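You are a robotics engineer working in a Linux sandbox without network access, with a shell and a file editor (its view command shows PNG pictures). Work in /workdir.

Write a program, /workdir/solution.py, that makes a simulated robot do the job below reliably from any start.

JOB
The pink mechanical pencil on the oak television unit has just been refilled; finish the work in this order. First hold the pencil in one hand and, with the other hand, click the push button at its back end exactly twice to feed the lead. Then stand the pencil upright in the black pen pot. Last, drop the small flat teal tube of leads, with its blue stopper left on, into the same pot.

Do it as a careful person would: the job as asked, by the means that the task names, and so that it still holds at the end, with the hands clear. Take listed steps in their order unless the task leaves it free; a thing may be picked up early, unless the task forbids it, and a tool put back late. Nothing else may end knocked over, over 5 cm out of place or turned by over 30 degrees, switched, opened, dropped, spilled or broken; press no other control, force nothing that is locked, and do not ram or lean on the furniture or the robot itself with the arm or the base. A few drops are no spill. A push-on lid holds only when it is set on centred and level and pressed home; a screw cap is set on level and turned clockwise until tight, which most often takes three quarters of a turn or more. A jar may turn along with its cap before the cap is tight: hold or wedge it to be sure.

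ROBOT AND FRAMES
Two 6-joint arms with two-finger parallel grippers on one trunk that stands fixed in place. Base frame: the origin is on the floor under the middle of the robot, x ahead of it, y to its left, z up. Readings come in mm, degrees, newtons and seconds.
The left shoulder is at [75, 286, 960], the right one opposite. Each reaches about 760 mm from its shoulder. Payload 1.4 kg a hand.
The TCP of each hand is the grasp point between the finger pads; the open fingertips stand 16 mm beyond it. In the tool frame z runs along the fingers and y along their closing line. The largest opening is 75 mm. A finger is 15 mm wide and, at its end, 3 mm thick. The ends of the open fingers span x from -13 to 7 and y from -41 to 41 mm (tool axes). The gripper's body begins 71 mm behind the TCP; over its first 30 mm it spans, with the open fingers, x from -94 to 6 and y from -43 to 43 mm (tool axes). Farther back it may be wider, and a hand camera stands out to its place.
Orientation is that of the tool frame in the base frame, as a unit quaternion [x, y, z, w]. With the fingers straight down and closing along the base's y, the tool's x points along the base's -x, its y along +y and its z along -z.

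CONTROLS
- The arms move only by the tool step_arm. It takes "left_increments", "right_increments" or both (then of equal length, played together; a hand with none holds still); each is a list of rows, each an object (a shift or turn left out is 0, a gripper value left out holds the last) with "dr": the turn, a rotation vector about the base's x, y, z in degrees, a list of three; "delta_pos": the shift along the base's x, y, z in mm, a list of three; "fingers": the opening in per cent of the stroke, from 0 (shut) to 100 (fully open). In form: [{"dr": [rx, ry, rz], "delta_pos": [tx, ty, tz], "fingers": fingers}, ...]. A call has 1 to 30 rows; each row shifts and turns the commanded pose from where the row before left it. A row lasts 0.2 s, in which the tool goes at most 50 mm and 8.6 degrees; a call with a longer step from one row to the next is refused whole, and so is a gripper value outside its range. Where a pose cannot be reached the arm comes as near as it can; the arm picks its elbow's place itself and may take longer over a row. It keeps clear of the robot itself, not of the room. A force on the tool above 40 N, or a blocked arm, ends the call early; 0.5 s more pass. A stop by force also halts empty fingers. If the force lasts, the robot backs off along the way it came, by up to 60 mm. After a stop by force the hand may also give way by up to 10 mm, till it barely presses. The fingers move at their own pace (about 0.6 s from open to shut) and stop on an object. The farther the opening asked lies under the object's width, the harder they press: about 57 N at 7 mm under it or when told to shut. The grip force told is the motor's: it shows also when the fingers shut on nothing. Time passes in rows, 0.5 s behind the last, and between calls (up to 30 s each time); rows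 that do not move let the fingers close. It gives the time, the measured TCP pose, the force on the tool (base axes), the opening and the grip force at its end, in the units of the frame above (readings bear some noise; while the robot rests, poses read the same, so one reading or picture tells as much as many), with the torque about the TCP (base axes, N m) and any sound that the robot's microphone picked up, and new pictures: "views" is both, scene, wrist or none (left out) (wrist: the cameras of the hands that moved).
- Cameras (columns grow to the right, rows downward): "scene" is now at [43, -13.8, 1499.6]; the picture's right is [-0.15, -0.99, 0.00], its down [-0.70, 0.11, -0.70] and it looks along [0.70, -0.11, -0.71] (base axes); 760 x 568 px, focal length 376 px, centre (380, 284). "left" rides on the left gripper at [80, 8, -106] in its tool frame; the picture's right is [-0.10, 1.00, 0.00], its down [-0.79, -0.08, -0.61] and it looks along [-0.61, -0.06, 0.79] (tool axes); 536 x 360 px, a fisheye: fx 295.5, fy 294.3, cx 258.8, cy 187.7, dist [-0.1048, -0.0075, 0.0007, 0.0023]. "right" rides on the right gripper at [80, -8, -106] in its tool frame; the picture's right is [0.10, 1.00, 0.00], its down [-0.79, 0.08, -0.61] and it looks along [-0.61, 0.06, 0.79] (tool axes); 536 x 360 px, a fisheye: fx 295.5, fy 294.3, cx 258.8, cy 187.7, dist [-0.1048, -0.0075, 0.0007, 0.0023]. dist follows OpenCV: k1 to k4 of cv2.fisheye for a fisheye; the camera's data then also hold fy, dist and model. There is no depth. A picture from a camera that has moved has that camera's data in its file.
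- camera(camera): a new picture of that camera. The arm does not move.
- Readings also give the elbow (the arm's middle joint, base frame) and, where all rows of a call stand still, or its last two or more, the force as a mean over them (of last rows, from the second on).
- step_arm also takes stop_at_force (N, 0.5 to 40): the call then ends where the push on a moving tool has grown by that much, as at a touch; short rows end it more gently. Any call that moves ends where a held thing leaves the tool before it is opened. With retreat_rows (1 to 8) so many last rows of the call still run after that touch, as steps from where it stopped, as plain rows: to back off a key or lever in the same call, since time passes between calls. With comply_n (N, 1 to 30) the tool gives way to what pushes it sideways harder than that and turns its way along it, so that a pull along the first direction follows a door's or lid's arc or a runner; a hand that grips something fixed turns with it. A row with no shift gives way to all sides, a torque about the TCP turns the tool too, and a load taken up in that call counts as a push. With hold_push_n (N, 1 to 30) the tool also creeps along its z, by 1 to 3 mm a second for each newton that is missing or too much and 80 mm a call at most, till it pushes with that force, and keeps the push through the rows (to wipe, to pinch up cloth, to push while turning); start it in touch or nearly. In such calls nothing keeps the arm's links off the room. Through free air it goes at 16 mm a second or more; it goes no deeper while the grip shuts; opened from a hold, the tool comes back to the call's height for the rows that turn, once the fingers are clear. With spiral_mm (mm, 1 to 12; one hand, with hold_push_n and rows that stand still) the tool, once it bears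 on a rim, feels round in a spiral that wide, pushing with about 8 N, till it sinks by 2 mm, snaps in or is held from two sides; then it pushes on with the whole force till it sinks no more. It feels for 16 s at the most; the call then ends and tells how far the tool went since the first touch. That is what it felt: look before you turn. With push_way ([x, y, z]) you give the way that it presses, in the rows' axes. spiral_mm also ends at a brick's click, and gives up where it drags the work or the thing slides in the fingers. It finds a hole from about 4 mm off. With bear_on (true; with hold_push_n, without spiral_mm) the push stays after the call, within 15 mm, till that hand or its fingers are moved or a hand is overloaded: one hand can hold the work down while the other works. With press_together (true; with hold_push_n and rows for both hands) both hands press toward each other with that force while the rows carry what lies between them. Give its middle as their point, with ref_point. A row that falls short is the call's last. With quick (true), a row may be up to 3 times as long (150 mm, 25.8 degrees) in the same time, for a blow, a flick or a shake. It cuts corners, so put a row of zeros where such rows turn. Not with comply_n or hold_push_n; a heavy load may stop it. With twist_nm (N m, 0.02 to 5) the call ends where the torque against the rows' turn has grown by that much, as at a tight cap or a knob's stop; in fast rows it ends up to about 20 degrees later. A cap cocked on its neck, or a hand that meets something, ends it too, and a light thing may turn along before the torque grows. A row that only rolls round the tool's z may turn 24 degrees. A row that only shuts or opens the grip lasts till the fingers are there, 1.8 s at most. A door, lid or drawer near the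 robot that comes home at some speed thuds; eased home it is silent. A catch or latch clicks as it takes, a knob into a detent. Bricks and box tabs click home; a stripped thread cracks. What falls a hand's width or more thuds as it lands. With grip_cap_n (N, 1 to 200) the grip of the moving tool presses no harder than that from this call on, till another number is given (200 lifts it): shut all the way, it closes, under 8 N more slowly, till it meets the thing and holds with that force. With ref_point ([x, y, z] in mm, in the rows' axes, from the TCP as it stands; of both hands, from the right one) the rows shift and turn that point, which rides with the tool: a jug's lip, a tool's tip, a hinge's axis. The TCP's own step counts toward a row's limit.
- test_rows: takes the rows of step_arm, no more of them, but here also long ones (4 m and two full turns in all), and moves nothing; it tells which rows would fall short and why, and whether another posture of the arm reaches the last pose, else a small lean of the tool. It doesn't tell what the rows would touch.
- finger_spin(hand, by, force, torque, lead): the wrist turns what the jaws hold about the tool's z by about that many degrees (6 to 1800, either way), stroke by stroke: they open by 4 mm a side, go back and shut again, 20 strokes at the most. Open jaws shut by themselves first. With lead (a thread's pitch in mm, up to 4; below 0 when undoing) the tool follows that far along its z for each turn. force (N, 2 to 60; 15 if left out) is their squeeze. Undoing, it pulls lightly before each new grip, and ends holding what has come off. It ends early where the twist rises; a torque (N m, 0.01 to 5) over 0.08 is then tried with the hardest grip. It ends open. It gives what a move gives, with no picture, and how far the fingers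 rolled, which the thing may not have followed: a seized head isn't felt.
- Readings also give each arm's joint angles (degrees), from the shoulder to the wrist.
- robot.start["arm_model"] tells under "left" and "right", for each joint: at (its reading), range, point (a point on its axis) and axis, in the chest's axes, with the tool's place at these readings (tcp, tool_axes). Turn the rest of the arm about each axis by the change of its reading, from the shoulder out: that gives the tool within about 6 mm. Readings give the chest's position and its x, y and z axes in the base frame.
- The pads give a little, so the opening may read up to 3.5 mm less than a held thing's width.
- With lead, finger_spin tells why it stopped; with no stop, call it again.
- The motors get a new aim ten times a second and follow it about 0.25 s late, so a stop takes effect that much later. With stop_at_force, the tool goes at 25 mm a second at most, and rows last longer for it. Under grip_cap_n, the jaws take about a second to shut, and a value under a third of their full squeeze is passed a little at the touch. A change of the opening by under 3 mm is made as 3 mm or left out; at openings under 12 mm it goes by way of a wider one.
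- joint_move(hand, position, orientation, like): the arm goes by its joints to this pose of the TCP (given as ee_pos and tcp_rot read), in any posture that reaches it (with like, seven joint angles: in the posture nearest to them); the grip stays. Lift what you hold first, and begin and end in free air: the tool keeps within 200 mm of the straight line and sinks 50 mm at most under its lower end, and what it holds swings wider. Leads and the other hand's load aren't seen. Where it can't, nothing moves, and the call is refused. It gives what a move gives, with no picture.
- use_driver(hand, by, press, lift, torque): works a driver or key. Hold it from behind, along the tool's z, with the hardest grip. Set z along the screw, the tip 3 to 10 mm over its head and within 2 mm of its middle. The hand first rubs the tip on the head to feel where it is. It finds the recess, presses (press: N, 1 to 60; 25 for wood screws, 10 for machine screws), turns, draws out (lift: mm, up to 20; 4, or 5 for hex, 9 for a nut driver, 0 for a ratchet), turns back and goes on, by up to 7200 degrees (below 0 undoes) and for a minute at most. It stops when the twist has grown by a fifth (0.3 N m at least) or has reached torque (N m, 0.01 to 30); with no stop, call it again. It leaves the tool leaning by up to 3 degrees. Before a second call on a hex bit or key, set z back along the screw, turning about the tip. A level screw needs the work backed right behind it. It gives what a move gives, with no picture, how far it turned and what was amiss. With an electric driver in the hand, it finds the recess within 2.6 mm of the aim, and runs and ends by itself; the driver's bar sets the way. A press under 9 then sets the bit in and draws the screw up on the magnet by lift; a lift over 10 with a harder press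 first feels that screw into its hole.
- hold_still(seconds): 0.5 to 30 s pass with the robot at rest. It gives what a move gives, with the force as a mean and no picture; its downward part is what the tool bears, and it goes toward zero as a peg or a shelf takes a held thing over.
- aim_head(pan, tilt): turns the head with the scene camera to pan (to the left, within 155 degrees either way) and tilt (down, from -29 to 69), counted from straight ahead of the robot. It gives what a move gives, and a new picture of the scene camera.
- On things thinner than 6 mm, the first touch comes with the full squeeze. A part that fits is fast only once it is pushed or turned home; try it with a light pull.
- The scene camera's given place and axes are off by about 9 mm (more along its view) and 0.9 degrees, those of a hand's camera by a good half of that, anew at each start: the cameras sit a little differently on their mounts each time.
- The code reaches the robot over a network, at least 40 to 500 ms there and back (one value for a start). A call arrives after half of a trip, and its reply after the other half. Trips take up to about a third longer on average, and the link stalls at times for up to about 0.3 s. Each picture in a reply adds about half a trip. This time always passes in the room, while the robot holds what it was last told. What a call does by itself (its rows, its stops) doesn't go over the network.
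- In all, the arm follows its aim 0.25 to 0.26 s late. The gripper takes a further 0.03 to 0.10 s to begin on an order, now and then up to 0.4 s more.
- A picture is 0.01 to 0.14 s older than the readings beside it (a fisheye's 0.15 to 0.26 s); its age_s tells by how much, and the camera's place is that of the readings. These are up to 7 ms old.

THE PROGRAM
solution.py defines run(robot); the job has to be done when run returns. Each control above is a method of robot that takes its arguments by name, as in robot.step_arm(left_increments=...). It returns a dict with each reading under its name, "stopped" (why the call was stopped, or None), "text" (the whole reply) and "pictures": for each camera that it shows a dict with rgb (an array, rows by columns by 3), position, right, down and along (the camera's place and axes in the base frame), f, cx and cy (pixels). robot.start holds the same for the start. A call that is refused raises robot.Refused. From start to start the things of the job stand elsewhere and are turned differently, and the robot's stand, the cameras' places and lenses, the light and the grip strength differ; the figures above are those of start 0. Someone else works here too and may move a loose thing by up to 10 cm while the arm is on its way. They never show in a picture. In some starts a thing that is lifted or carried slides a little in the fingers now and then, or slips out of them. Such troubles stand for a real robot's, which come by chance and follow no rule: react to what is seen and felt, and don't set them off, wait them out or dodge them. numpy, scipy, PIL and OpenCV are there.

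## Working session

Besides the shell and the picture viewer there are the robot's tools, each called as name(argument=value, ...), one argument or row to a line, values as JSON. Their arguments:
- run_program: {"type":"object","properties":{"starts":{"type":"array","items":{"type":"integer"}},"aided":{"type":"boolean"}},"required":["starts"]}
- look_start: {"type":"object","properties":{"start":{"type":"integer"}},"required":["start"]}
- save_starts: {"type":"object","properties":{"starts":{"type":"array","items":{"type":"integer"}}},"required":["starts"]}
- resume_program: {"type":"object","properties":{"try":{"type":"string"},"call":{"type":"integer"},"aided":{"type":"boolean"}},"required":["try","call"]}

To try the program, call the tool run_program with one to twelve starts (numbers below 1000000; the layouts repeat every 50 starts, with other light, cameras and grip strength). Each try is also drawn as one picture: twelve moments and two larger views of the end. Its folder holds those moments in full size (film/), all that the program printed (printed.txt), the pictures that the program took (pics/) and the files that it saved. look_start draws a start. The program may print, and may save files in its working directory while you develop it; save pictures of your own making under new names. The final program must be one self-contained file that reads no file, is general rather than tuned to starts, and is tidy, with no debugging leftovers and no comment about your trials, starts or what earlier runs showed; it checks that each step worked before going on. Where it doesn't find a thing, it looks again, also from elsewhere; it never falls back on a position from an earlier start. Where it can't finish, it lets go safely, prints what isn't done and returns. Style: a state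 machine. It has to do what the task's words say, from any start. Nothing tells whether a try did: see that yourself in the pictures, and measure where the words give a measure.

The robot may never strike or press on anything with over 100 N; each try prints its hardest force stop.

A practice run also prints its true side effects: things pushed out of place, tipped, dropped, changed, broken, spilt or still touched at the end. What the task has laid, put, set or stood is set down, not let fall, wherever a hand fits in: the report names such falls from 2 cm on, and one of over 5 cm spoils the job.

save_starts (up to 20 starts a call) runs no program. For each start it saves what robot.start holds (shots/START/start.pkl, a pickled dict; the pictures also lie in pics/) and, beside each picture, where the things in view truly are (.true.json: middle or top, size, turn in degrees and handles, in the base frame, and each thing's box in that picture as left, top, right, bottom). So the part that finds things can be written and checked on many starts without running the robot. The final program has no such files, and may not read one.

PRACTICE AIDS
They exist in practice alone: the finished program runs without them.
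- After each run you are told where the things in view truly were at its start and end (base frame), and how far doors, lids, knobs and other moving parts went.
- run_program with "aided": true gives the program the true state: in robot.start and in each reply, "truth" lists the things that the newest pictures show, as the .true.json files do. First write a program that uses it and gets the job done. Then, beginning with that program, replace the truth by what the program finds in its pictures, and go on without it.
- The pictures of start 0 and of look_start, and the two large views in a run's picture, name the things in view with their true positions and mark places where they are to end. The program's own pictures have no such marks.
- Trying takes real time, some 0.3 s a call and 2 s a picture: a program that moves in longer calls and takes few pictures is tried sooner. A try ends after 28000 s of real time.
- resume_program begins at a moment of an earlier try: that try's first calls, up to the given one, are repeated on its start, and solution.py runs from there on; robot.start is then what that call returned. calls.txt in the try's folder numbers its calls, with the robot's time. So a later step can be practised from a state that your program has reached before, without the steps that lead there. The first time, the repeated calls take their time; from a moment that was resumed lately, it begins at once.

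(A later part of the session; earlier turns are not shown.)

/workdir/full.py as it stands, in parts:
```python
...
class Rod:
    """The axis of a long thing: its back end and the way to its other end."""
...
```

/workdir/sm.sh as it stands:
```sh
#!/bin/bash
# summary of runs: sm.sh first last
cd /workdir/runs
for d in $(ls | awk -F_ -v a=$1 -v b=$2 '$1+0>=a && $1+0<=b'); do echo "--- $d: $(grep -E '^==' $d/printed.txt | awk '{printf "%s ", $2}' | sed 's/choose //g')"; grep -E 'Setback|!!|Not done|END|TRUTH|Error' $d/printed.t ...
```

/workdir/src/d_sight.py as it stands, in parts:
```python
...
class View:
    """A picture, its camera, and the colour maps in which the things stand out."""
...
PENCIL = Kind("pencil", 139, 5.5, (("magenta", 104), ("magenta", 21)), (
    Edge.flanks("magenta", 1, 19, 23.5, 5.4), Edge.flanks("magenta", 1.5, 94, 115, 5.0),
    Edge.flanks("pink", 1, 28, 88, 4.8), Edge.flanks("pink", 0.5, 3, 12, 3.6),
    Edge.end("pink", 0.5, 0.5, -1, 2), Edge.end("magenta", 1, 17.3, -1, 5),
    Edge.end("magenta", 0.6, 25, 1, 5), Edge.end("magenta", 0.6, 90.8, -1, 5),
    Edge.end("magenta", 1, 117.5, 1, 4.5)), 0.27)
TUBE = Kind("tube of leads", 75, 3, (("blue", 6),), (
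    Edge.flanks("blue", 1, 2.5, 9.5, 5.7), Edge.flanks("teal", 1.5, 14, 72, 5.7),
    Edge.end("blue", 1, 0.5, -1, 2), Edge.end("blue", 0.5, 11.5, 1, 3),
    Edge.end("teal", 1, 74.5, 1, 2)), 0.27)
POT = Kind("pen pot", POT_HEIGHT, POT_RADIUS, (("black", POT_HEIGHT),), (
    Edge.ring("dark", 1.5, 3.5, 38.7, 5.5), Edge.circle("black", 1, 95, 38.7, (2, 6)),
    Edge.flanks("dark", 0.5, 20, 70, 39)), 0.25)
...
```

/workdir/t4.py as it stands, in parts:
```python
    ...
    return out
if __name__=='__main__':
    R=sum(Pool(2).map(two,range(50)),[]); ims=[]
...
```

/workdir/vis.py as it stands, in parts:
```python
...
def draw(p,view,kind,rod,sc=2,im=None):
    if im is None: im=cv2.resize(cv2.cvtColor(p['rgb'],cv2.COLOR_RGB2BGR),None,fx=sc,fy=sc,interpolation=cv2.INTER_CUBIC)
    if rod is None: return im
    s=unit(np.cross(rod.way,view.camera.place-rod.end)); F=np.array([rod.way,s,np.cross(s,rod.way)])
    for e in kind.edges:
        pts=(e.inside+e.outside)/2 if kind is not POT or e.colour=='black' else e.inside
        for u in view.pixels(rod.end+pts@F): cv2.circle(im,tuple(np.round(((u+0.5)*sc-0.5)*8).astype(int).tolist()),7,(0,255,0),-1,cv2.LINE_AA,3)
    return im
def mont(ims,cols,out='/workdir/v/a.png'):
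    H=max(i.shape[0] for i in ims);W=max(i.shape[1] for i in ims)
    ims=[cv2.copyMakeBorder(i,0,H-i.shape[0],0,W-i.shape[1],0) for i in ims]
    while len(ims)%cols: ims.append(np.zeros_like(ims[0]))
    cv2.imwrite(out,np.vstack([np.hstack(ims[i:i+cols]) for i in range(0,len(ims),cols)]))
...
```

run_program(
  starts=[1,2,4,5,6,8],
  aided=true,
)

```text
start 1: the program ran to its end; ended at 231 s after 111 calls; force stops 0; side effects: none; picture: runs/012_start1/film.png
truly, at the start (base frame, mm): mechanical pencil middle [450.0, -111.0, 716.0], turned 0.0 degrees; pen pot middle [584.0, 273.0, 759.0], turned -78.0 degrees; lead tube middle [450.0, 64.0, 713.0], turned 0.0 degrees; lead tube cap middle [450.0, 30.0, 713.0], turned 0.0 degrees
truly, at the end (base frame, mm): mechanical pencil middle [599.0, 284.0, 772.0], turned -151.0 degrees; pink pencil button middle [613.0, 301.0, 836.0], slid to -0.0 (shut 0.0, open 3.0); pen pot middle [584.0, 273.0, 759.0], turned -78.0 degrees; lead tube middle [581.0, 266.0, 735.0], turned 76.0 degrees; pen middle [450.0, 800.0, 715.0], turned -90.0 degrees; top grey drawer middle [421.0, 690.0, 549.0], slid to 0.0 (shut 0.0, open 400.0)
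truly, parts that move: top grey drawer slides from 0 (shut) to 400 (open) mm: 0 at the start, 0 to 0 on the way, 0 at the end; pink pencil button slides from 0 (shut) to 3 (open) mm: -0 at the start, -0 to 3 on the way, -0 at the end; wood door turns from 0 (shut) to 100 (open) degrees: 0 at the start, 0 to 0 on the way, 0 at the end
  98 -54]
  swing left at [461.9  30.6 792.9] trail [-1.6 -2.1  6.5] gap 11.1 q [ 41  66  48  67  98 -54]
    see#24 left tube of leads [84 84 84 84] end [457.4   7.1 775.3] way [  8 100   5] err [ 2.6 -4.5  0.4] tool [-25.7  -3.9  14.4] [100   0   7]
== choose t=200.2 clicks 2
== drop_tube t=200.2 clicks 2
  swing left at [490.7 295.2 900.7] trail [-2.2  0.4  3.2] gap 10.5 q [  1  16 109  20  90   0]
    see#25 left tube of leads [52 52 52 52] end [521.3 289.5 901.1] way [-77   2 -64] err [ 5.9 -1.7 -1.1] tool [-25.3  -5.5  17.3] [100   2   8]
    see#25 left pen pot [58 58 58 58] end [588.  266.3 800.3] way [  -1    3 -100] err [ 3.8 -5.3 -7.7] tool [-22.3 -28.2 138.2] [58  3 82]
  find_entry -> {'mark': 37.5, 'offset': array([-9. ,  0.6,  8. ]), 'way': array([-0.5,  0. , -0.9]), 'fingers': array([ 1. , -0.1,  0. ])}
  swing left at [597.5 271.2 879.6] trail [ 1.7 -3.1 -1.8] gap 10.5 q [  3  30 107 -13  90   1]
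  slide left at [597.5 273.1 841.2] trail [-3.7 -1.8 -6.2] gap 10.5 q [  3  35 109 -21  89   0]
    see#26 left tube of leads [64 64 64 55] end [636.5 264.8 853.8] way [-60   7 -80] err [12.7 -1.6  2.4] tool [-32.4  -6.4  25.7] [100   4  -6]
    see#26 left pen pot [20 19 12 11] end [597.3 275.3 804. ] way [  -4    5 -100] err [11.1  4.7 -3.9] tool [31.1  2.5 20.4] [85  5 52]
  slide left at [570.9 281.1 825.7] trail [-4.6  1.5 -5.6] gap 10.5 q [  1  35 124 -42  88   1]
  set_fingers left at [570.6 281.8 825. ] trail [-4.3  0.8 -4.9] gap 21.4 q [  1  35 124 -42  88   1]
  slide left at [541.6 283.6 860. ] trail [-4.5  1.   1.4] gap 21.4 q [  1  24 131 -39  88   1]
  slide left at [491.2 286.3 897.3] trail [-5.4  1.2 -0.6] gap 21.4 q [  1   8 141 -34  88   1]
== check_pot t=223.8 clicks 2
  swing left at [484.8 281.9 893.6] trail [-0.4 -1.6 -1.4] gap 21.4 q [  3  16 111  18  91   0]
    see#27 left pen pot [60 60 60 32] end [589.3 264.  799.7] way [   0    2 -100] err [ 5.5 -8.1 -8.3] tool [-32.3 -14.2 137.1] [57  1 82]
    see#27 left pencil [70 70 47 46] end [619.1 290.6 839.9] way [-21 -19 -96] err [ 4.1 -8.5 -6.9] tool [-78.6  14.2 120.9] [ 71 -21  67]
    patch#27 pencil 369
    patch#27 tube of leads 84
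== finish t=227.1 clicks 2
  swing left at [413.5 503.1 866.1] trail [-0.6  0.7 -1.4] gap 21.4 q [-30  25 100  35  90   0]
The job is done.
TRUTH {'mechanical pencil': ([599.0, 284.0, 772.0], 18), 'pen pot': ([584.0, 273.0, 759.0], 0), 'lead tube': ([581.0, 266.0, 735.0], 61), 'lead tube cap': ([611.0, 263.0, 752.0], 61)}
END t 231.4 clicks 2

start 2: the program ran to its end; ended at 228 s after 104 calls; force stops 0; side effects: none; picture: runs/012_start2/film.png
truly, at the start (base frame, mm): mechanical pencil middle [500.0, -111.0, 716.0], turned 0.0 degrees; pen pot middle [576.0, 231.0, 759.0], turned 84.0 degrees; lead tube middle [500.0, 64.0, 713.0], turned 0.0 degrees
truly, at the end (base frame, mm): mechanical pencil middle [575.0, 227.0, 764.0], turned -171.0 degrees; pink pencil button middle [609.0, 247.0, 820.0], slid to -0.0 (shut 0.0, open 3.0); pen pot middle [574.0, 231.0, 759.0], turned 84.0 degrees; lead tube middle [572.0, 227.0, 731.0], turned 100.0 degrees; pen middle [400.0, 800.0, 715.0], turned -90.0 degrees; pen middle [500.0, 800.0, 715.0], turned -90.0 degrees; top grey drawer middle [471.0, 690.0, 549.0], slid to 0.0 (shut 0.0, open 400.0)
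truly, parts that move: top grey drawer slides from 0 (shut) to 400 (open) mm: 0 at the start, 0 to 0 on the way, 0 at the end; pink pencil button slides from 0 (shut) to 3 (open) mm: -0 at the start, -0 to 3 on the way, -0 at the end; wood door turns from 0 (shut) to 100 (open) degrees: 0 at the start, 0 to 0 on the way, 0 at the end
  90 -58]
  swing left at [518.3  42.7 798.8] trail [-0.2  0.4  1.9] gap 10.9 q [ 33  69  38  66  90 -58]
    see#24 left tube of leads [75 75 75 75] end [516.2  21.1 788.6] way [  2 100  -4] err [-0.9  7.5  2. ] tool [-21.   -2.8  11.3] [100   1  -2]
== choose t=195.1 clicks 2
== drop_tube t=195.1 clicks 2
  swing left at [454.6 241.  905.8] trail [-0.7  2.1  0.7] gap 10.9 q [  9   9 116  20  91   0]
    see#25 left tube of leads [49 47 39 37] end [476.4 232.6 908.7] way [-79  16 -59] err [-3.9 -1.  -5.5] tool [-20.3  -5.2  10.7] [100   4   2]
    see#25 left pen pot [58 58 58 12] end [565.9 228.1 800.1] way [   0    0 -100] err [-9.9 -3.1 -7.9] tool [-30.9   2.2 150.9] [57 -1 82]
  find_entry -> {'mark': 37.5, 'offset': array([-8.8, -1.9,  8. ]), 'way': array([-0.6, -0.1, -0.8]), 'fingers': array([1. , 0.2, 0. ])}
  swing left at [592.7 237.2 875.9] trail [ 0.3 -0.3 -5.1] gap 10.9 q [ 10  34  95   5 107  18]
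  slide left at [593.1 237.9 838.5] trail [-3.7  2.1 -9.3] gap 10.9 q [ 10  38  99  -2 107  18]
    see#26 left tube of leads [49 49 49 39] end [613.8 239.7 847.9] way [-58 -17 -79] err [-0.2 -3.2 -8.4] tool [-20.6  -3.6   9.1] [100   0   8]
    see#26 left pen pot [35 35 17 10] end [573.3 229.8 801.2] way [  -3   -2 -100] err [-4.4 -2.  -6.8] tool [42.  -1.9  9.1] [77  2 64]
  slide left at [567.2 230.9 828.2] trail [-2.9 -0.2  2.9] gap 10.9 q [ 12  36 102   0 107  17]
  set_fingers left at [566.1 230.2 827.9] trail [-1.8  0.5  3.2] gap 21.8 q [ 12  36 102   0 106  17]
  slide left at [544.  223.7 872.9] trail [-4.3  1.1  1.9] gap 21.8 q [ 13  27 105   6 108  19]
  slide left at [504.3 212.  925.2] trail [-5.   2.9  1.3] gap 21.8 q [ 17  15 109  15 110  21]
== check_pot t=220.7 clicks 2
  swing left at [462.3 242.7 893.1] trail [-4.5  3.2 -0.5] gap 21.8 q [  8  12 116  17  91   1]
    see#27 left pen pot [65 65 32 19] end [564.5 228.4 799.3] way [   0   -1 -100] err [-9.7 -3.3 -8.7] tool [-29.9  -1.  136.2] [58 -2 81]
    see#27 left pencil [70 70 46 42] end [603.6 246.8 818.8] way [-45 -30 -84] err [ -6.8  -3.7 -10.7] tool [-70.8  22.4 141.4] [ 82 -36  45]
    patch#27 pencil 479
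    patch#27 tube of leads 85
== finish t=223.0 clicks 2
  swing left at [414.6 500.4 869.3] trail [-1.2  3.4 -3.7] gap 21.8 q [-30  24 100  35  90   0]
The job is done.
TRUTH {'mechanical pencil': ([575.0, 227.0, 764.0], 35), 'pen pot': ([574.0, 231.0, 759.0], 0), 'lead tube': ([572.0, 227.0, 731.0], 67), 'lead tube cap': ([603.0, 232.0, 745.0], 67)}
END t 227.7 clicks 2

start 4: the program ran to its end; ended at 283 s after 119 calls; force stops 0; side effects: none; picture: runs/012_start4/film.png
truly, at the start (base frame, mm): mechanical pencil middle [550.0, -61.0, 716.0], turned 0.0 degrees; pen pot middle [682.0, 286.0, 759.0], turned 52.0 degrees; lead tube middle [550.0, 114.0, 713.0], turned 0.0 degrees
truly, at the end (base frame, mm): mechanical pencil middle [664.0, 295.0, 772.0], turned 156.0 degrees; pink pencil button middle [651.0, 305.0, 838.0], slid to -0.0 (shut 0.0, open 3.0); pen pot middle [682.0, 286.0, 759.0], turned 52.0 degrees; lead tube middle [691.0, 283.0, 748.0], turned -106.0 degrees; pen middle [550.0, 850.0, 715.0], turned -90.0 degrees; top grey drawer middle [521.0, 740.0, 549.0], slid to 0.0 (shut 0.0, open 400.0)
truly, parts that move: top grey drawer slides from 0 (shut) to 400 (open) mm: 0 at the start, 0 to 0 on the way, 0 at the end; pink pencil button slides from 0 (shut) to 3 (open) mm: -0 at the start, -0 to 3 on the way, -0 at the end; wood door turns from 0 (shut) to 100 (open) degrees: 0 at the start, 0 to 0 on the way, 0 at the end
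 9] end [688.7 285.  807.8] way [   2    1 -100] err [ 7.5 -0.7 -0.2]
    see#26 scene tube of leads [40 29 29 28] end [443.8 550.8 714.4] way [79 61  1] err [  69.    84.  -130.3]
== choose t=244.1 clicks 2
== drop_tube t=244.1 clicks 2
  swing left at [576.2 288.9 904.8] trail [ 2.8 -2.2 -4.2] gap 10.7 q [ 1 33 83 28 90  0]
    see#27 left tube of leads [80 80 66 62] end [543.8 284.4 851.7] way [64  2 77] err [-5.  -5.7  6.1] tool [57.3 -4.8 24. ] [-97   3 -25]
    see#27 left pen pot [51 51 51 16] end [681.  279.  819.9] way [   5    1 -100] err [ 1.5 -6.7 12. ] tool [-35.2  -7.3 130.4] [54  1 84]
  find_entry -> {'mark': 37.5, 'offset': array([ 8.3, -3.4,  8. ]), 'way': array([ 0.3, -0.1,  0.9]), 'fingers': array([ 0.9, -0.4,  0. ])}
  swing left at [694.6 278.7 953.1] trail [ 3.6  0.  -3.7] gap 10.7 q [ -2  45  66  11  70 -16]
  swing left at [692.2 277.  906.2] trail [ 1.2 -1.  -4.9] gap 10.7 q [ -2  50  66  11  70 -16]
  slide left at [692.8 277.9 869.6] trail [-2.3 -1.2 -9.6] gap 10.7 q [ -2  52  69   6  70 -16]
    see#28 left tube of leads [31 31 31 22] end [680.3 275.3 808. ] way [ 33 -10  94] err [-5.5 -5.5  7. ] tool [56.6 -8.6 26.2] [-97   6 -25]
    see#28 left pen pot [41 40 22 16] end [676.8 283.7 815.9] way [   3    2 -100] err [-3.5 -1.4  8. ] tool [53.8 -2.1 16.4] [81  1 59]
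  slide left at [682.3 287.  843.1] trail [0.3 1.3 8.5] gap 10.7 q [ -3  52  75   0  70 -18]
  set_fingers left at [682.2 287.2 844.6] trail [0.4 1.1 7. ] gap 21.8 q [ -3  52  75   0  70 -18]
  slide left at [655.4 298.4 883.3] trail [-2.4  0.6  3.4] gap 21.8 q [ -4  43  83   2  68 -19]
  slide left at [611.  318.1 928.1] trail [-3.6 -0.4  2. ] gap 21.8 q [ -7  30  93   5  66 -21]
== check_pot t=275.2 clicks 2
  swing left at [565.  287.4 908.6] trail [-1.3 -1.6 -5.3] gap 21.8 q [ 1 31 86 28 90  0]
    see#29 left pen pot [57 57 34 19] end [680.6 279.2 820.4] way [   7    1 -100] err [ 2.2 -6.3 12.6] tool [-43.4  -5.  139. ] [52  1 85]
    see#29 left pencil [63 63 35 35] end [650.7 299.5 858.3] way [ 24 -14 -96] err [ 5.7 -6.7 11.5] tool [-40.5  14.4  90.4] [ 35 -14  93]
    patch#29 pencil 398
    patch#29 tube of leads 35
== finish t=278.1 clicks 2
  swing left at [414.1 503.1 868.5] trail [-4.7  0.6  0.4] gap 21.8 q [-30  25 100  35  90   0]
The job is done.
TRUTH {'mechanical pencil': ([664.0, 295.0, 772.0], 15), 'pen pot': ([682.0, 286.0, 759.0], 0), 'lead tube': ([691.0, 283.0, 748.0], 144), 'lead tube cap': ([710.0, 277.0, 720.0], 144)}
END t 283.2 clicks 2

start 5: the program ran to its end; ended at 257 s after 109 calls; force stops 0; side effects: none; picture: runs/012_start5/film.png
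truly, at the start (base frame, mm): mechanical pencil middle [500.0, -111.0, 716.0], turned 0.0 degrees; pen pot middle [563.0, 200.0, 759.0], turned -148.0 degrees; lead tube middle [500.0, 65.0, 713.0], turned 0.0 degrees; lead tube cap middle [500.0, 30.0, 713.0], turned 0.0 degrees
truly, at the end (base frame, mm): mechanical pencil middle [563.0, 203.0, 766.0], turned 174.0 degrees; pen pot middle [563.0, 200.0, 759.0], turned -148.0 degrees; lead tube middle [550.0, 194.0, 755.0], turned 107.0 degrees; pen middle [400.0, 800.0, 715.0], turned -90.0 degrees; pen middle [500.0, 800.0, 715.0], turned -90.0 degrees; lead tube cap middle [568.0, 194.0, 784.0], turned 107.0 degrees; top grey drawer middle [471.0, 690.0, 549.0], slid to 0.0 (shut 0.0, open 400.0)
truly, parts that move: top grey drawer slides from 0 (shut) to 400 (open) mm: 0 at the start, 0 to 0 on the way, 0 at the end; pink pencil button slides from 0 (shut) to 3 (open) mm: -0 at the start, -0 to 3 on the way, -0 at the end; wood door turns from 0 (shut) to 100 (open) degrees: 0 at the start, 0 to 0 on the way, 0 at the end
3  70  90 -58]
    see#24 left tube of leads [77 77 77 77] end [514.6  14.2 790. ] way [  3 100   0] err [0.9 0.7 6. ] tool [-19.8  -0.   11.6] [100   0  -6]
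== choose t=219.5 clicks 2
== drop_tube t=219.5 clicks 2
  swing left at [454.8 212.8 932.3] trail [-0.8  2.4 -1.5] gap 10.9 q [ 13   5 116  19  92   1]
  swing left at [451.  215.3 901.8] trail [-3.1  2.9 -9.8] gap 10.9 q [ 12   9 117  18  91   1]
    see#25 left tube of leads [64 64 64 59] end [471.9 210.8 904.2] way [-83  19 -52] err [-3.8  2.4  0.5] tool [-18.8  -0.2  10.5] [100   2  -7]
    see#25 left pen pot [57 57 57 20] end [561.  200.  805.6] way [   1    1 -100] err [-1.7  0.4 -2.4] tool [-34.2   6.5 142.8] [58  0 82]
  find_entry -> {'mark': 37.5, 'offset': array([-8.9, -1.4,  8. ]), 'way': array([-0.6, -0.1, -0.8]), 'fingers': array([1. , 0.2, 0. ])}
  swing left at [588.2 202.1 885.5] trail [ 1.9  0.1 -5.7] gap 10.9 q [ 15  31 104  -9 110  15]
  slide left at [587.4 202.7 844.5] trail [-2.3  2.9 -8.9] gap 10.9 q [ 15  36 107 -16 110  15]
    see#26 left tube of leads [56 56 55 45] end [612.8 207.  851.8] way [-62 -12 -77] err [ 0.3 -0.6 -2.8] tool [-20.4   0.   17.3] [100   0  -9]
    see#26 left pen pot [33 33 22 10] end [563.7 200.9 805.8] way [   0    0 -100] err [ 0.6  0.9 -2.2] tool [45.2  2.6  1.9] [83  2 56]
  slide left at [552.5 198.2 836. ] trail [-0.8  0.7  3.3] gap 10.9 q [ 18  32 117 -23 112  15]
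  set_fingers left at [552.5 198.6 835.6] trail [-0.8  0.3  3.7] gap 21.8 q [ 18  32 117 -23 112  15]
  slide left at [523.6 192.5 874.8] trail [-3.   1.7  1. ] gap 21.8 q [ 20  21 122 -17 114  16]
  slide left at [475.3 181.6 919. ] trail [-2.6  2.6  1.4] gap 21.8 q [ 25   8 127  -8 118  19]
== check_pot t=248.7 clicks 2
  swing left at [451.2 222.6 894.7] trail [ 1.9  0.6 -0.4] gap 21.8 q [ 11  10 117  18  90   0]
    see#27 left pen pot [63 63 63 63] end [560.6 199.4 805.3] way [   2    0 -100] err [-1.5 -0.5 -2.7] tool [-41.3  -1.6 137.1] [55  0 83]
    see#27 left pencil [53 53 53 29] end [594.4 209.5 831.9] way [-38  -8 -92] err [ 2.1  0.1 -6.1] tool [-82.   15.  132.9] [ 81 -16  56]
    patch#27 pencil 337
    patch#27 tube of leads 271
== finish t=251.3 clicks 2
  swing left at [412.6 502.3 865.3] trail [ 0.1  1.3 -0.9] gap 21.8 q [-30  25 100  35  90   0]
The job is done.
TRUTH {'mechanical pencil': ([563.0, 203.0, 766.0], 33), 'pen pot': ([563.0, 200.0, 759.0], 0), 'lead tube': ([550.0, 194.0, 755.0], 33), 'lead tube cap': ([568.0, 194.0, 784.0], 33)}
END t 256.7 clicks 2

start 6: the program ran to its end; ended at 262 s after 120 calls; force stops 0; side effects: none; picture: runs/012_start6/film.png
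truly, at the start (base frame, mm): mechanical pencil middle [550.0, -111.0, 716.0], turned 0.0 degrees; pen pot middle [637.0, 151.0, 759.0], turned -175.0 degrees; lead tube middle [550.0, 64.0, 713.0], turned 0.0 degrees
truly, at the end (base frame, mm): mechanical pencil middle [638.0, 150.0, 764.0], turned -150.0 degrees; pink pencil button middle [626.0, 187.0, 820.0], slid to -0.0 (shut 0.0, open 3.0); pen pot middle [637.0, 151.0, 759.0], turned -175.0 degrees; lead tube middle [632.0, 133.0, 744.0], turned 122.0 degrees; pen middle [450.0, 800.0, 715.0], turned -90.0 degrees; pen middle [550.0, 800.0, 715.0], turned -90.0 degrees; top grey drawer middle [521.0, 690.0, 549.0], slid to 0.0 (shut 0.0, open 400.0); lead tube cap middle [655.0, 129.0, 769.0], turned 122.0 degrees
truly, parts that move: top grey drawer slides from 0 (shut) to 400 (open) mm: 0 at the start, 0 to 0 on the way, 0 at the end; pink pencil button slides from 0 (shut) to 3 (open) mm: -0 at the start, -0 to 3 on the way, -0 at the end; wood door turns from 0 (shut) to 100 (open) degrees: 0 at the start, 0 to 0 on the way, 0 at the end
ail [ 0.4 -0.3  3.8] gap 10.9 q [ 34  81  27  65  94 -68]
  swing left at [560.4  26.9 806.9] trail [ 1.  -1.1  5.7] gap 10.9 q [ 34  75  26  65  94 -68]
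    see#26 left tube of leads [50 50 50 50] end [559.6   6.5 783.9] way [18 97 18] err [  2.6 -10.3   3.2] tool [-19.4  -2.4  23.7] [ 98   3 -21]
== choose t=230.0 clicks 2
== drop_tube t=230.0 clicks 2
  swing left at [537.9 184.8 894.3] trail [0.7 1.8 6.1] gap 10.9 q [13 29 92 24 90  0]
    see#27 left tube of leads [62 62 62 45] end [561.8 176.9 892.6] way [-81  23 -53] err [-0.3 -2.9  4.5] tool [-19.7  -2.   15.8] [100   4  -5]
    see#27 left pen pot [61 61 32 25] end [644.3 145.  815.1] way [   6   -3 -100] err [10.  -7.7  7.2] tool [-47.2 -13.3 129.5] [52 -1 85]
  find_entry -> {'mark': 37.5, 'offset': array([ -3.1, -11.6,   8. ]), 'way': array([-0.7,  0.2, -0.7]), 'fingers': array([ 1. , -0.3,  0. ])}
  swing left at [673.4 141.2 891.7] trail [-0.1 -3.9 -4.9] gap 10.9 q [14 53 58 20 90  2]
  slide left at [672.  138.3 853.6] trail [-3.3 -1.6 -9.9] gap 10.9 q [15 56 63 13 90  2]
    see#28 left tube of leads [56 56 56 56] end [695.8 130.2 858.5] way [-68  18 -71] err [-1.9 -6.8  7.2] tool [-20.2  -2.6  15.6] [100   4  -5]
    see#28 left pen pot [39 39 23 16] end [639.9 144.4 812.9] way [   5   -3 -100] err [ 5.1 -8.3  5. ] tool [52.2  0.1  2.4] [71  1 70]
  slide left at [638.7 135.  840.9] trail [ 2.3 -0.3 10.4] gap 10.9 q [16 49 78  4 91  3]
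  set_fingers left at [638.6 134.9 841. ] trail [ 2.4 -0.2 10.3] gap 21.8 q [16 49 78  4 91  3]
  slide left at [613.4 140.4 883. ] trail [-2.8  0.9  3.3] gap 21.8 q [16 40 85  7 91  3]
  slide left at [571.1 151.6 932.3] trail [-4.4  0.3  1.8] gap 21.8 q [16 27 94 11 91  4]
== check_pot t=255.2 clicks 2
  swing left at [529.1 172.5 905. ] trail [ 0.9  2.2 -4.6] gap 21.8 q [15 27 93 25 90  0]
    see#29 left pen pot [68 68 68 23] end [644.4 143.2 813.3] way [   7   -2 -100] err [10.8 -9.   5.4] tool [-43.9   2.  143.7] [52  0 85]
    see#29 left pencil [37 37 31 24] end [632.1 186.9 834.5] way [ 18 -56 -81] err [ 8.3 -6.9  7.6] tool [-37.3  40.9 112.8] [ 21 -49  85]
    patch#29 pencil 246
    patch#29 tube of leads 61
== finish t=257.2 clicks 2
  swing left at [412.4 502.3 867.6] trail [-3.3  1.6  1.3] gap 21.8 q [-30  25 100  35  91   0]
The job is done.
TRUTH {'mechanical pencil': ([638.0, 150.0, 764.0], 35), 'pen pot': ([637.0, 151.0, 759.0], 0), 'lead tube': ([632.0, 133.0, 744.0], 44), 'lead tube cap': ([655.0, 129.0, 769.0], 44)}
END t 262.4 clicks 2

start 8: the program ran to its end; ended at 696 s after 348 calls; force stops 0; side effects: none; picture: runs/012_start8/film.png
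truly, at the start (base frame, mm): mechanical pencil middle [550.0, -111.0, 716.0], turned 0.0 degrees; pen pot middle [639.0, 108.0, 759.0], turned 123.0 degrees; lead tube middle [550.0, 64.0, 713.0], turned 0.0 degrees
truly, at the end (base frame, mm): mechanical pencil middle [634.0, 131.0, 773.0], turned 177.0 degrees; pen pot middle [639.0, 108.0, 759.0], turned 123.0 degrees; lead tube middle [636.0, 111.0, 731.0], turned 108.0 degrees; top grey drawer middle [521.0, 690.0, 549.0], slid to 0.0 (shut 0.0, open 400.0)
truly, parts that move: top grey drawer slides from 0 (shut) to 400 (open) mm: 0 at the start, 0 to 0 on the way, 0 at the end; pink pencil button slides from 0 (shut) to 3 (open) mm: -0 at the start, -0 to 3 on the way, -0 at the end; wood door turns from 0 (shut) to 100 (open) degrees: 0 at the start, 0 to 0 on the way, 0 at the end
ube of leads is nowhere to be seen.
== recover t=657.6 clicks 2
  set_fingers left at [414.7 504.9 867.3] trail [ 0.7  1.  -2.1] gap 28.3 q [-30  25 100  35  90   0]
  slide left at [407.1 500.4 890.8] trail [0.8 2.  6. ] gap 28.3 q [-30  22  99  39  90   0]
  set_fingers right at [ 292.2 -434.8  973.1] trail [-3.8  0.6  1.4] gap 36.3 q [-30  -5 110  60  90   0]
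  slide right at [ 285.7 -431.8  997. ] trail [ 0.3 -0.5  4.9] gap 36.3 q [-30  -6 106  66  90   0]
== survey t=665.0 clicks 2
  swing left at [413.  502.4 867. ] trail [-1.6 -0.2 -6.1] gap 28.3 q [-30  25 100  35  90   0]
  swing right at [ 293.1 -434.8  971.9] trail [-0.6  0.7 -2.5] gap 36.3 q [-30  -5 110  60  90   0]
    see#82 scene pen pot [47 47 11 10] end [653.9 110.4 810.3] way [   2    0 -100] err [15.8  2.5  2.3]
    see#82 scene tube of leads [30 29 29 25] end [715.2 128.3 714. ] way [-98 -20   0] err [ 40.5   9.3 -17. ]
  swing left at [547.6 146.  902. ] trail [ 1.1 -2.4 -3. ] gap 28.3 q [18 33 85 27 90  0]
    see#83 left pen pot [70 70 70 69] end [641.4 109.4 799.2] way [   2    2 -100] err [ 3.3  2.4 -8.8] tool [-22.3  -6.7 142. ] [57  2 82]
    see#83 left pencil [65 65 65 59] end [644.8 144.  837.7] way [ -1 -16 -99] err [  9.9   0.5 -12.3] tool [-38.6  27.4 106.5] [ 54 -16  83]
    patch#83 pencil 404
    patch#83 tube of leads 4
    see#83 left tube of leads [0] NONE
  swing left at [329.3 144.2 928.3] trail [-3.6  0.  -0.6] gap 28.3 q [ 30  10 105  55  89   0]
    see#84 left tube of leads [0] NONE
  swing left at [414.9 504.8 867.2] trail [-0.1  2.1 -2. ] gap 28.3 q [-30  25 100  35  91   1]
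  swing right at [ 332.1 -145.4  924.5] trail [0.8 2.8 0.8] gap 36.3 q [ 30  10 105  55  90   0]
    see#85 right tube of leads [27 27 27 27] end [732.5 176.9 714. ] way [-84 -55   4] err [ 63.5  44.3 -15.5] tool [-462.7   83.1  296. ] [ 98  -6 -21]
  swing right at [ 291.3 -434.1  972.1] trail [-2.   1.4  2.4] gap 36.3 q [-30  -5 111  60  90  -1]
    see#86 scene tube of leads [32 31 30 27] end [703.7 126.2 714.1] way [-98 -20   0] err [ 29.    7.1 -16.9]
    see#87 scene tube of leads [33 31 30 28] end [726.4 126.3 714.3] way [-97 -24   0] err [ 52.    5.7 -16.9]
Setback: the tube of leads is nowhere to be seen.
== finish t=695.5 clicks 2
Not done: the tube of leads is not in the pot.
TRUTH {'mechanical pencil': ([634.0, 131.0, 773.0], 12), 'pen pot': ([639.0, 108.0, 759.0], 0), 'lead tube': ([636.0, 111.0, 731.0], 67), 'lead tube cap': ([666.0, 121.0, 744.0], 67)}
END t 695.5 clicks 2
```

```bash
cd /workdir && ./sm.sh 12 12 | cut -c1-250 | grep -v TRUTH | uniq; grep -B6 Setback runs/012_start4/printed.txt | cut -c1-200
cat > lg.py <<'E'
from vis import *
def load(run): return pickle.load(open(f'/workdir/runs/{run}/log.pkl','rb'))
KINDS={k.name:k for k in (PENCIL,TUBE,POT)}
def pic(run,i,sc=1.0,fits=True,L=None):
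    e=(L or load(run))[i]; v=View(e['pic']); im=None
    im=draw(e['pic'],v,None,None,sc)
    if fits:
        for n,g,l,r in e['fits']:
            if r: draw(e['pic'],v,KINDS[n],Rod(*r),sc,im)
    cv2.putText(im,f"{run} #{i} {e['state']}",(5,15),0,0.5,(0,255,255),1); return im
if __name__=='__main__':
    cols,sc=int(sys.argv[1]),float(sys.argv[2]); ims=[]
    for a in sys.argv[3:]:
        run,idx=a.split(':'); L=load(run)
        ims+=[pic(run,int(i),sc,L=L) for i in idx.split(',')]
    mont(ims,cols)
E
python3 - <<'E'
import sys; sys.path.insert(0,'/workdir')
from lg import *
for s in (1,2,4,5,6,8):
    L=load(f'012_start{s}')
    print(s,[(i,e['state'][:7],e['truth']['mechanical pencil']['tilt']) for i,e in enumerate(L) if e['state'] in('stand_pencil','check_pot','drop_tube')][:7])
E
```

```text
--- 012_start1: survey fetch click hand_over stand_pencil check_pot survey fetch drop_tube check_pot finish 
END t 231.4 clicks 2
--- 012_start2: survey fetch click hand_over stand_pencil check_pot survey fetch drop_tube check_pot finish 
END t 227.7 clicks 2
--- 012_start4: survey fetch click hand_over stand_pencil check_pot survey fetch drop_tube recover survey drop_tube check_pot finish 
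Setback: the tube of leads does not show in the left hand.
END t 283.2 clicks 2
--- 012_start5: survey fetch click hand_over stand_pencil check_pot survey fetch drop_tube check_pot finish 
END t 256.7 clicks 2
--- 012_start6: survey fetch click hand_over stand_pencil check_pot survey fetch recover survey fetch drop_tube check_pot finish 
Setback: the tube of leads is not where it was.
END t 262.4 clicks 2
--- 012_start8: survey fetch recover survey fetch recover survey fetch click hand_over stand_pencil check_pot survey fetch recover survey fetch recover survey fetch recover survey fetch drop_tube check_pot survey recover survey recover survey recover
Setback: the right arm cannot follow a straight line there.
Setback: the fingers did not shut on the tube of leads.
Setback: the tube of leads is nowhere to be seen.
Not done: the tube of leads is not in the pot.
END t 695.5 clicks 2
    see#24 left pen pot [48 48 48 19] end [677.8 282.7 822.2] way [   9    0 -100] err [ 0.1 -3.3 14.4] tool [-39.8  -3.3 119.8] [50  0 87]
  find_entry -> {'mark': 37.5, 'offset': array([ 8.4, -3.3,  8. ]), 'way': array([ 0.3, -0.1,  0.9]), 'fingers': array([ 0.9, -0.4,  0. ])}
  swing left at [695.8 281.1 953.5] trail [ 0.5  0.6 -6.6] gap 11.0 q [ -2  45  66  11  70 -16]
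  swing left at [694.3 279.1 907.1] trail [-1.  -0.  -4.5] gap 11.0 q [ -2  50  65  11  70 -16]
  slide left at [692.4 281.8 870.3] trail [-1.7  1.4 -8.4] gap 11.0 q [ -2  52  70   5  70 -16]
    see#25 left tube of leads [22 22 13 11] NONE
Setback: the tube of leads does not show in the left hand.
1 [(17, 'stand_p', 6), (18, 'stand_p', 11), (19, 'check_p', 16), (25, 'drop_tu', 16), (26, 'drop_tu', 16), (27, 'check_p', 18)]
2 [(17, 'stand_p', 6), (18, 'stand_p', 7), (19, 'check_p', 36), (25, 'drop_tu', 36), (26, 'drop_tu', 36), (27, 'check_p', 35)]
4 [(16, 'stand_p', 10), (17, 'stand_p', 8), (18, 'check_p', 16), (24, 'drop_tu', 16), (25, 'drop_tu', 16), (27, 'drop_tu', 16), (28, 'drop_tu', 16)]
5 [(17, 'stand_p', 9), (18, 'stand_p', 10), (19, 'check_p', 35), (25, 'drop_tu', 35), (26, 'drop_tu', 35), (27, 'check_p', 33)]
6 [(17, 'stand_p', 10), (18, 'stand_p', 10), (19, 'check_p', 35), (27, 'drop_tu', 35), (28, 'drop_tu', 35), (29, 'check_p', 35)]
8 [(23, 'stand_p', 7), (24, 'stand_p', 13), (25, 'check_p', 12), (43, 'drop_tu', 12), (44, 'drop_tu', 12), (45, 'check_p', 12)]
```

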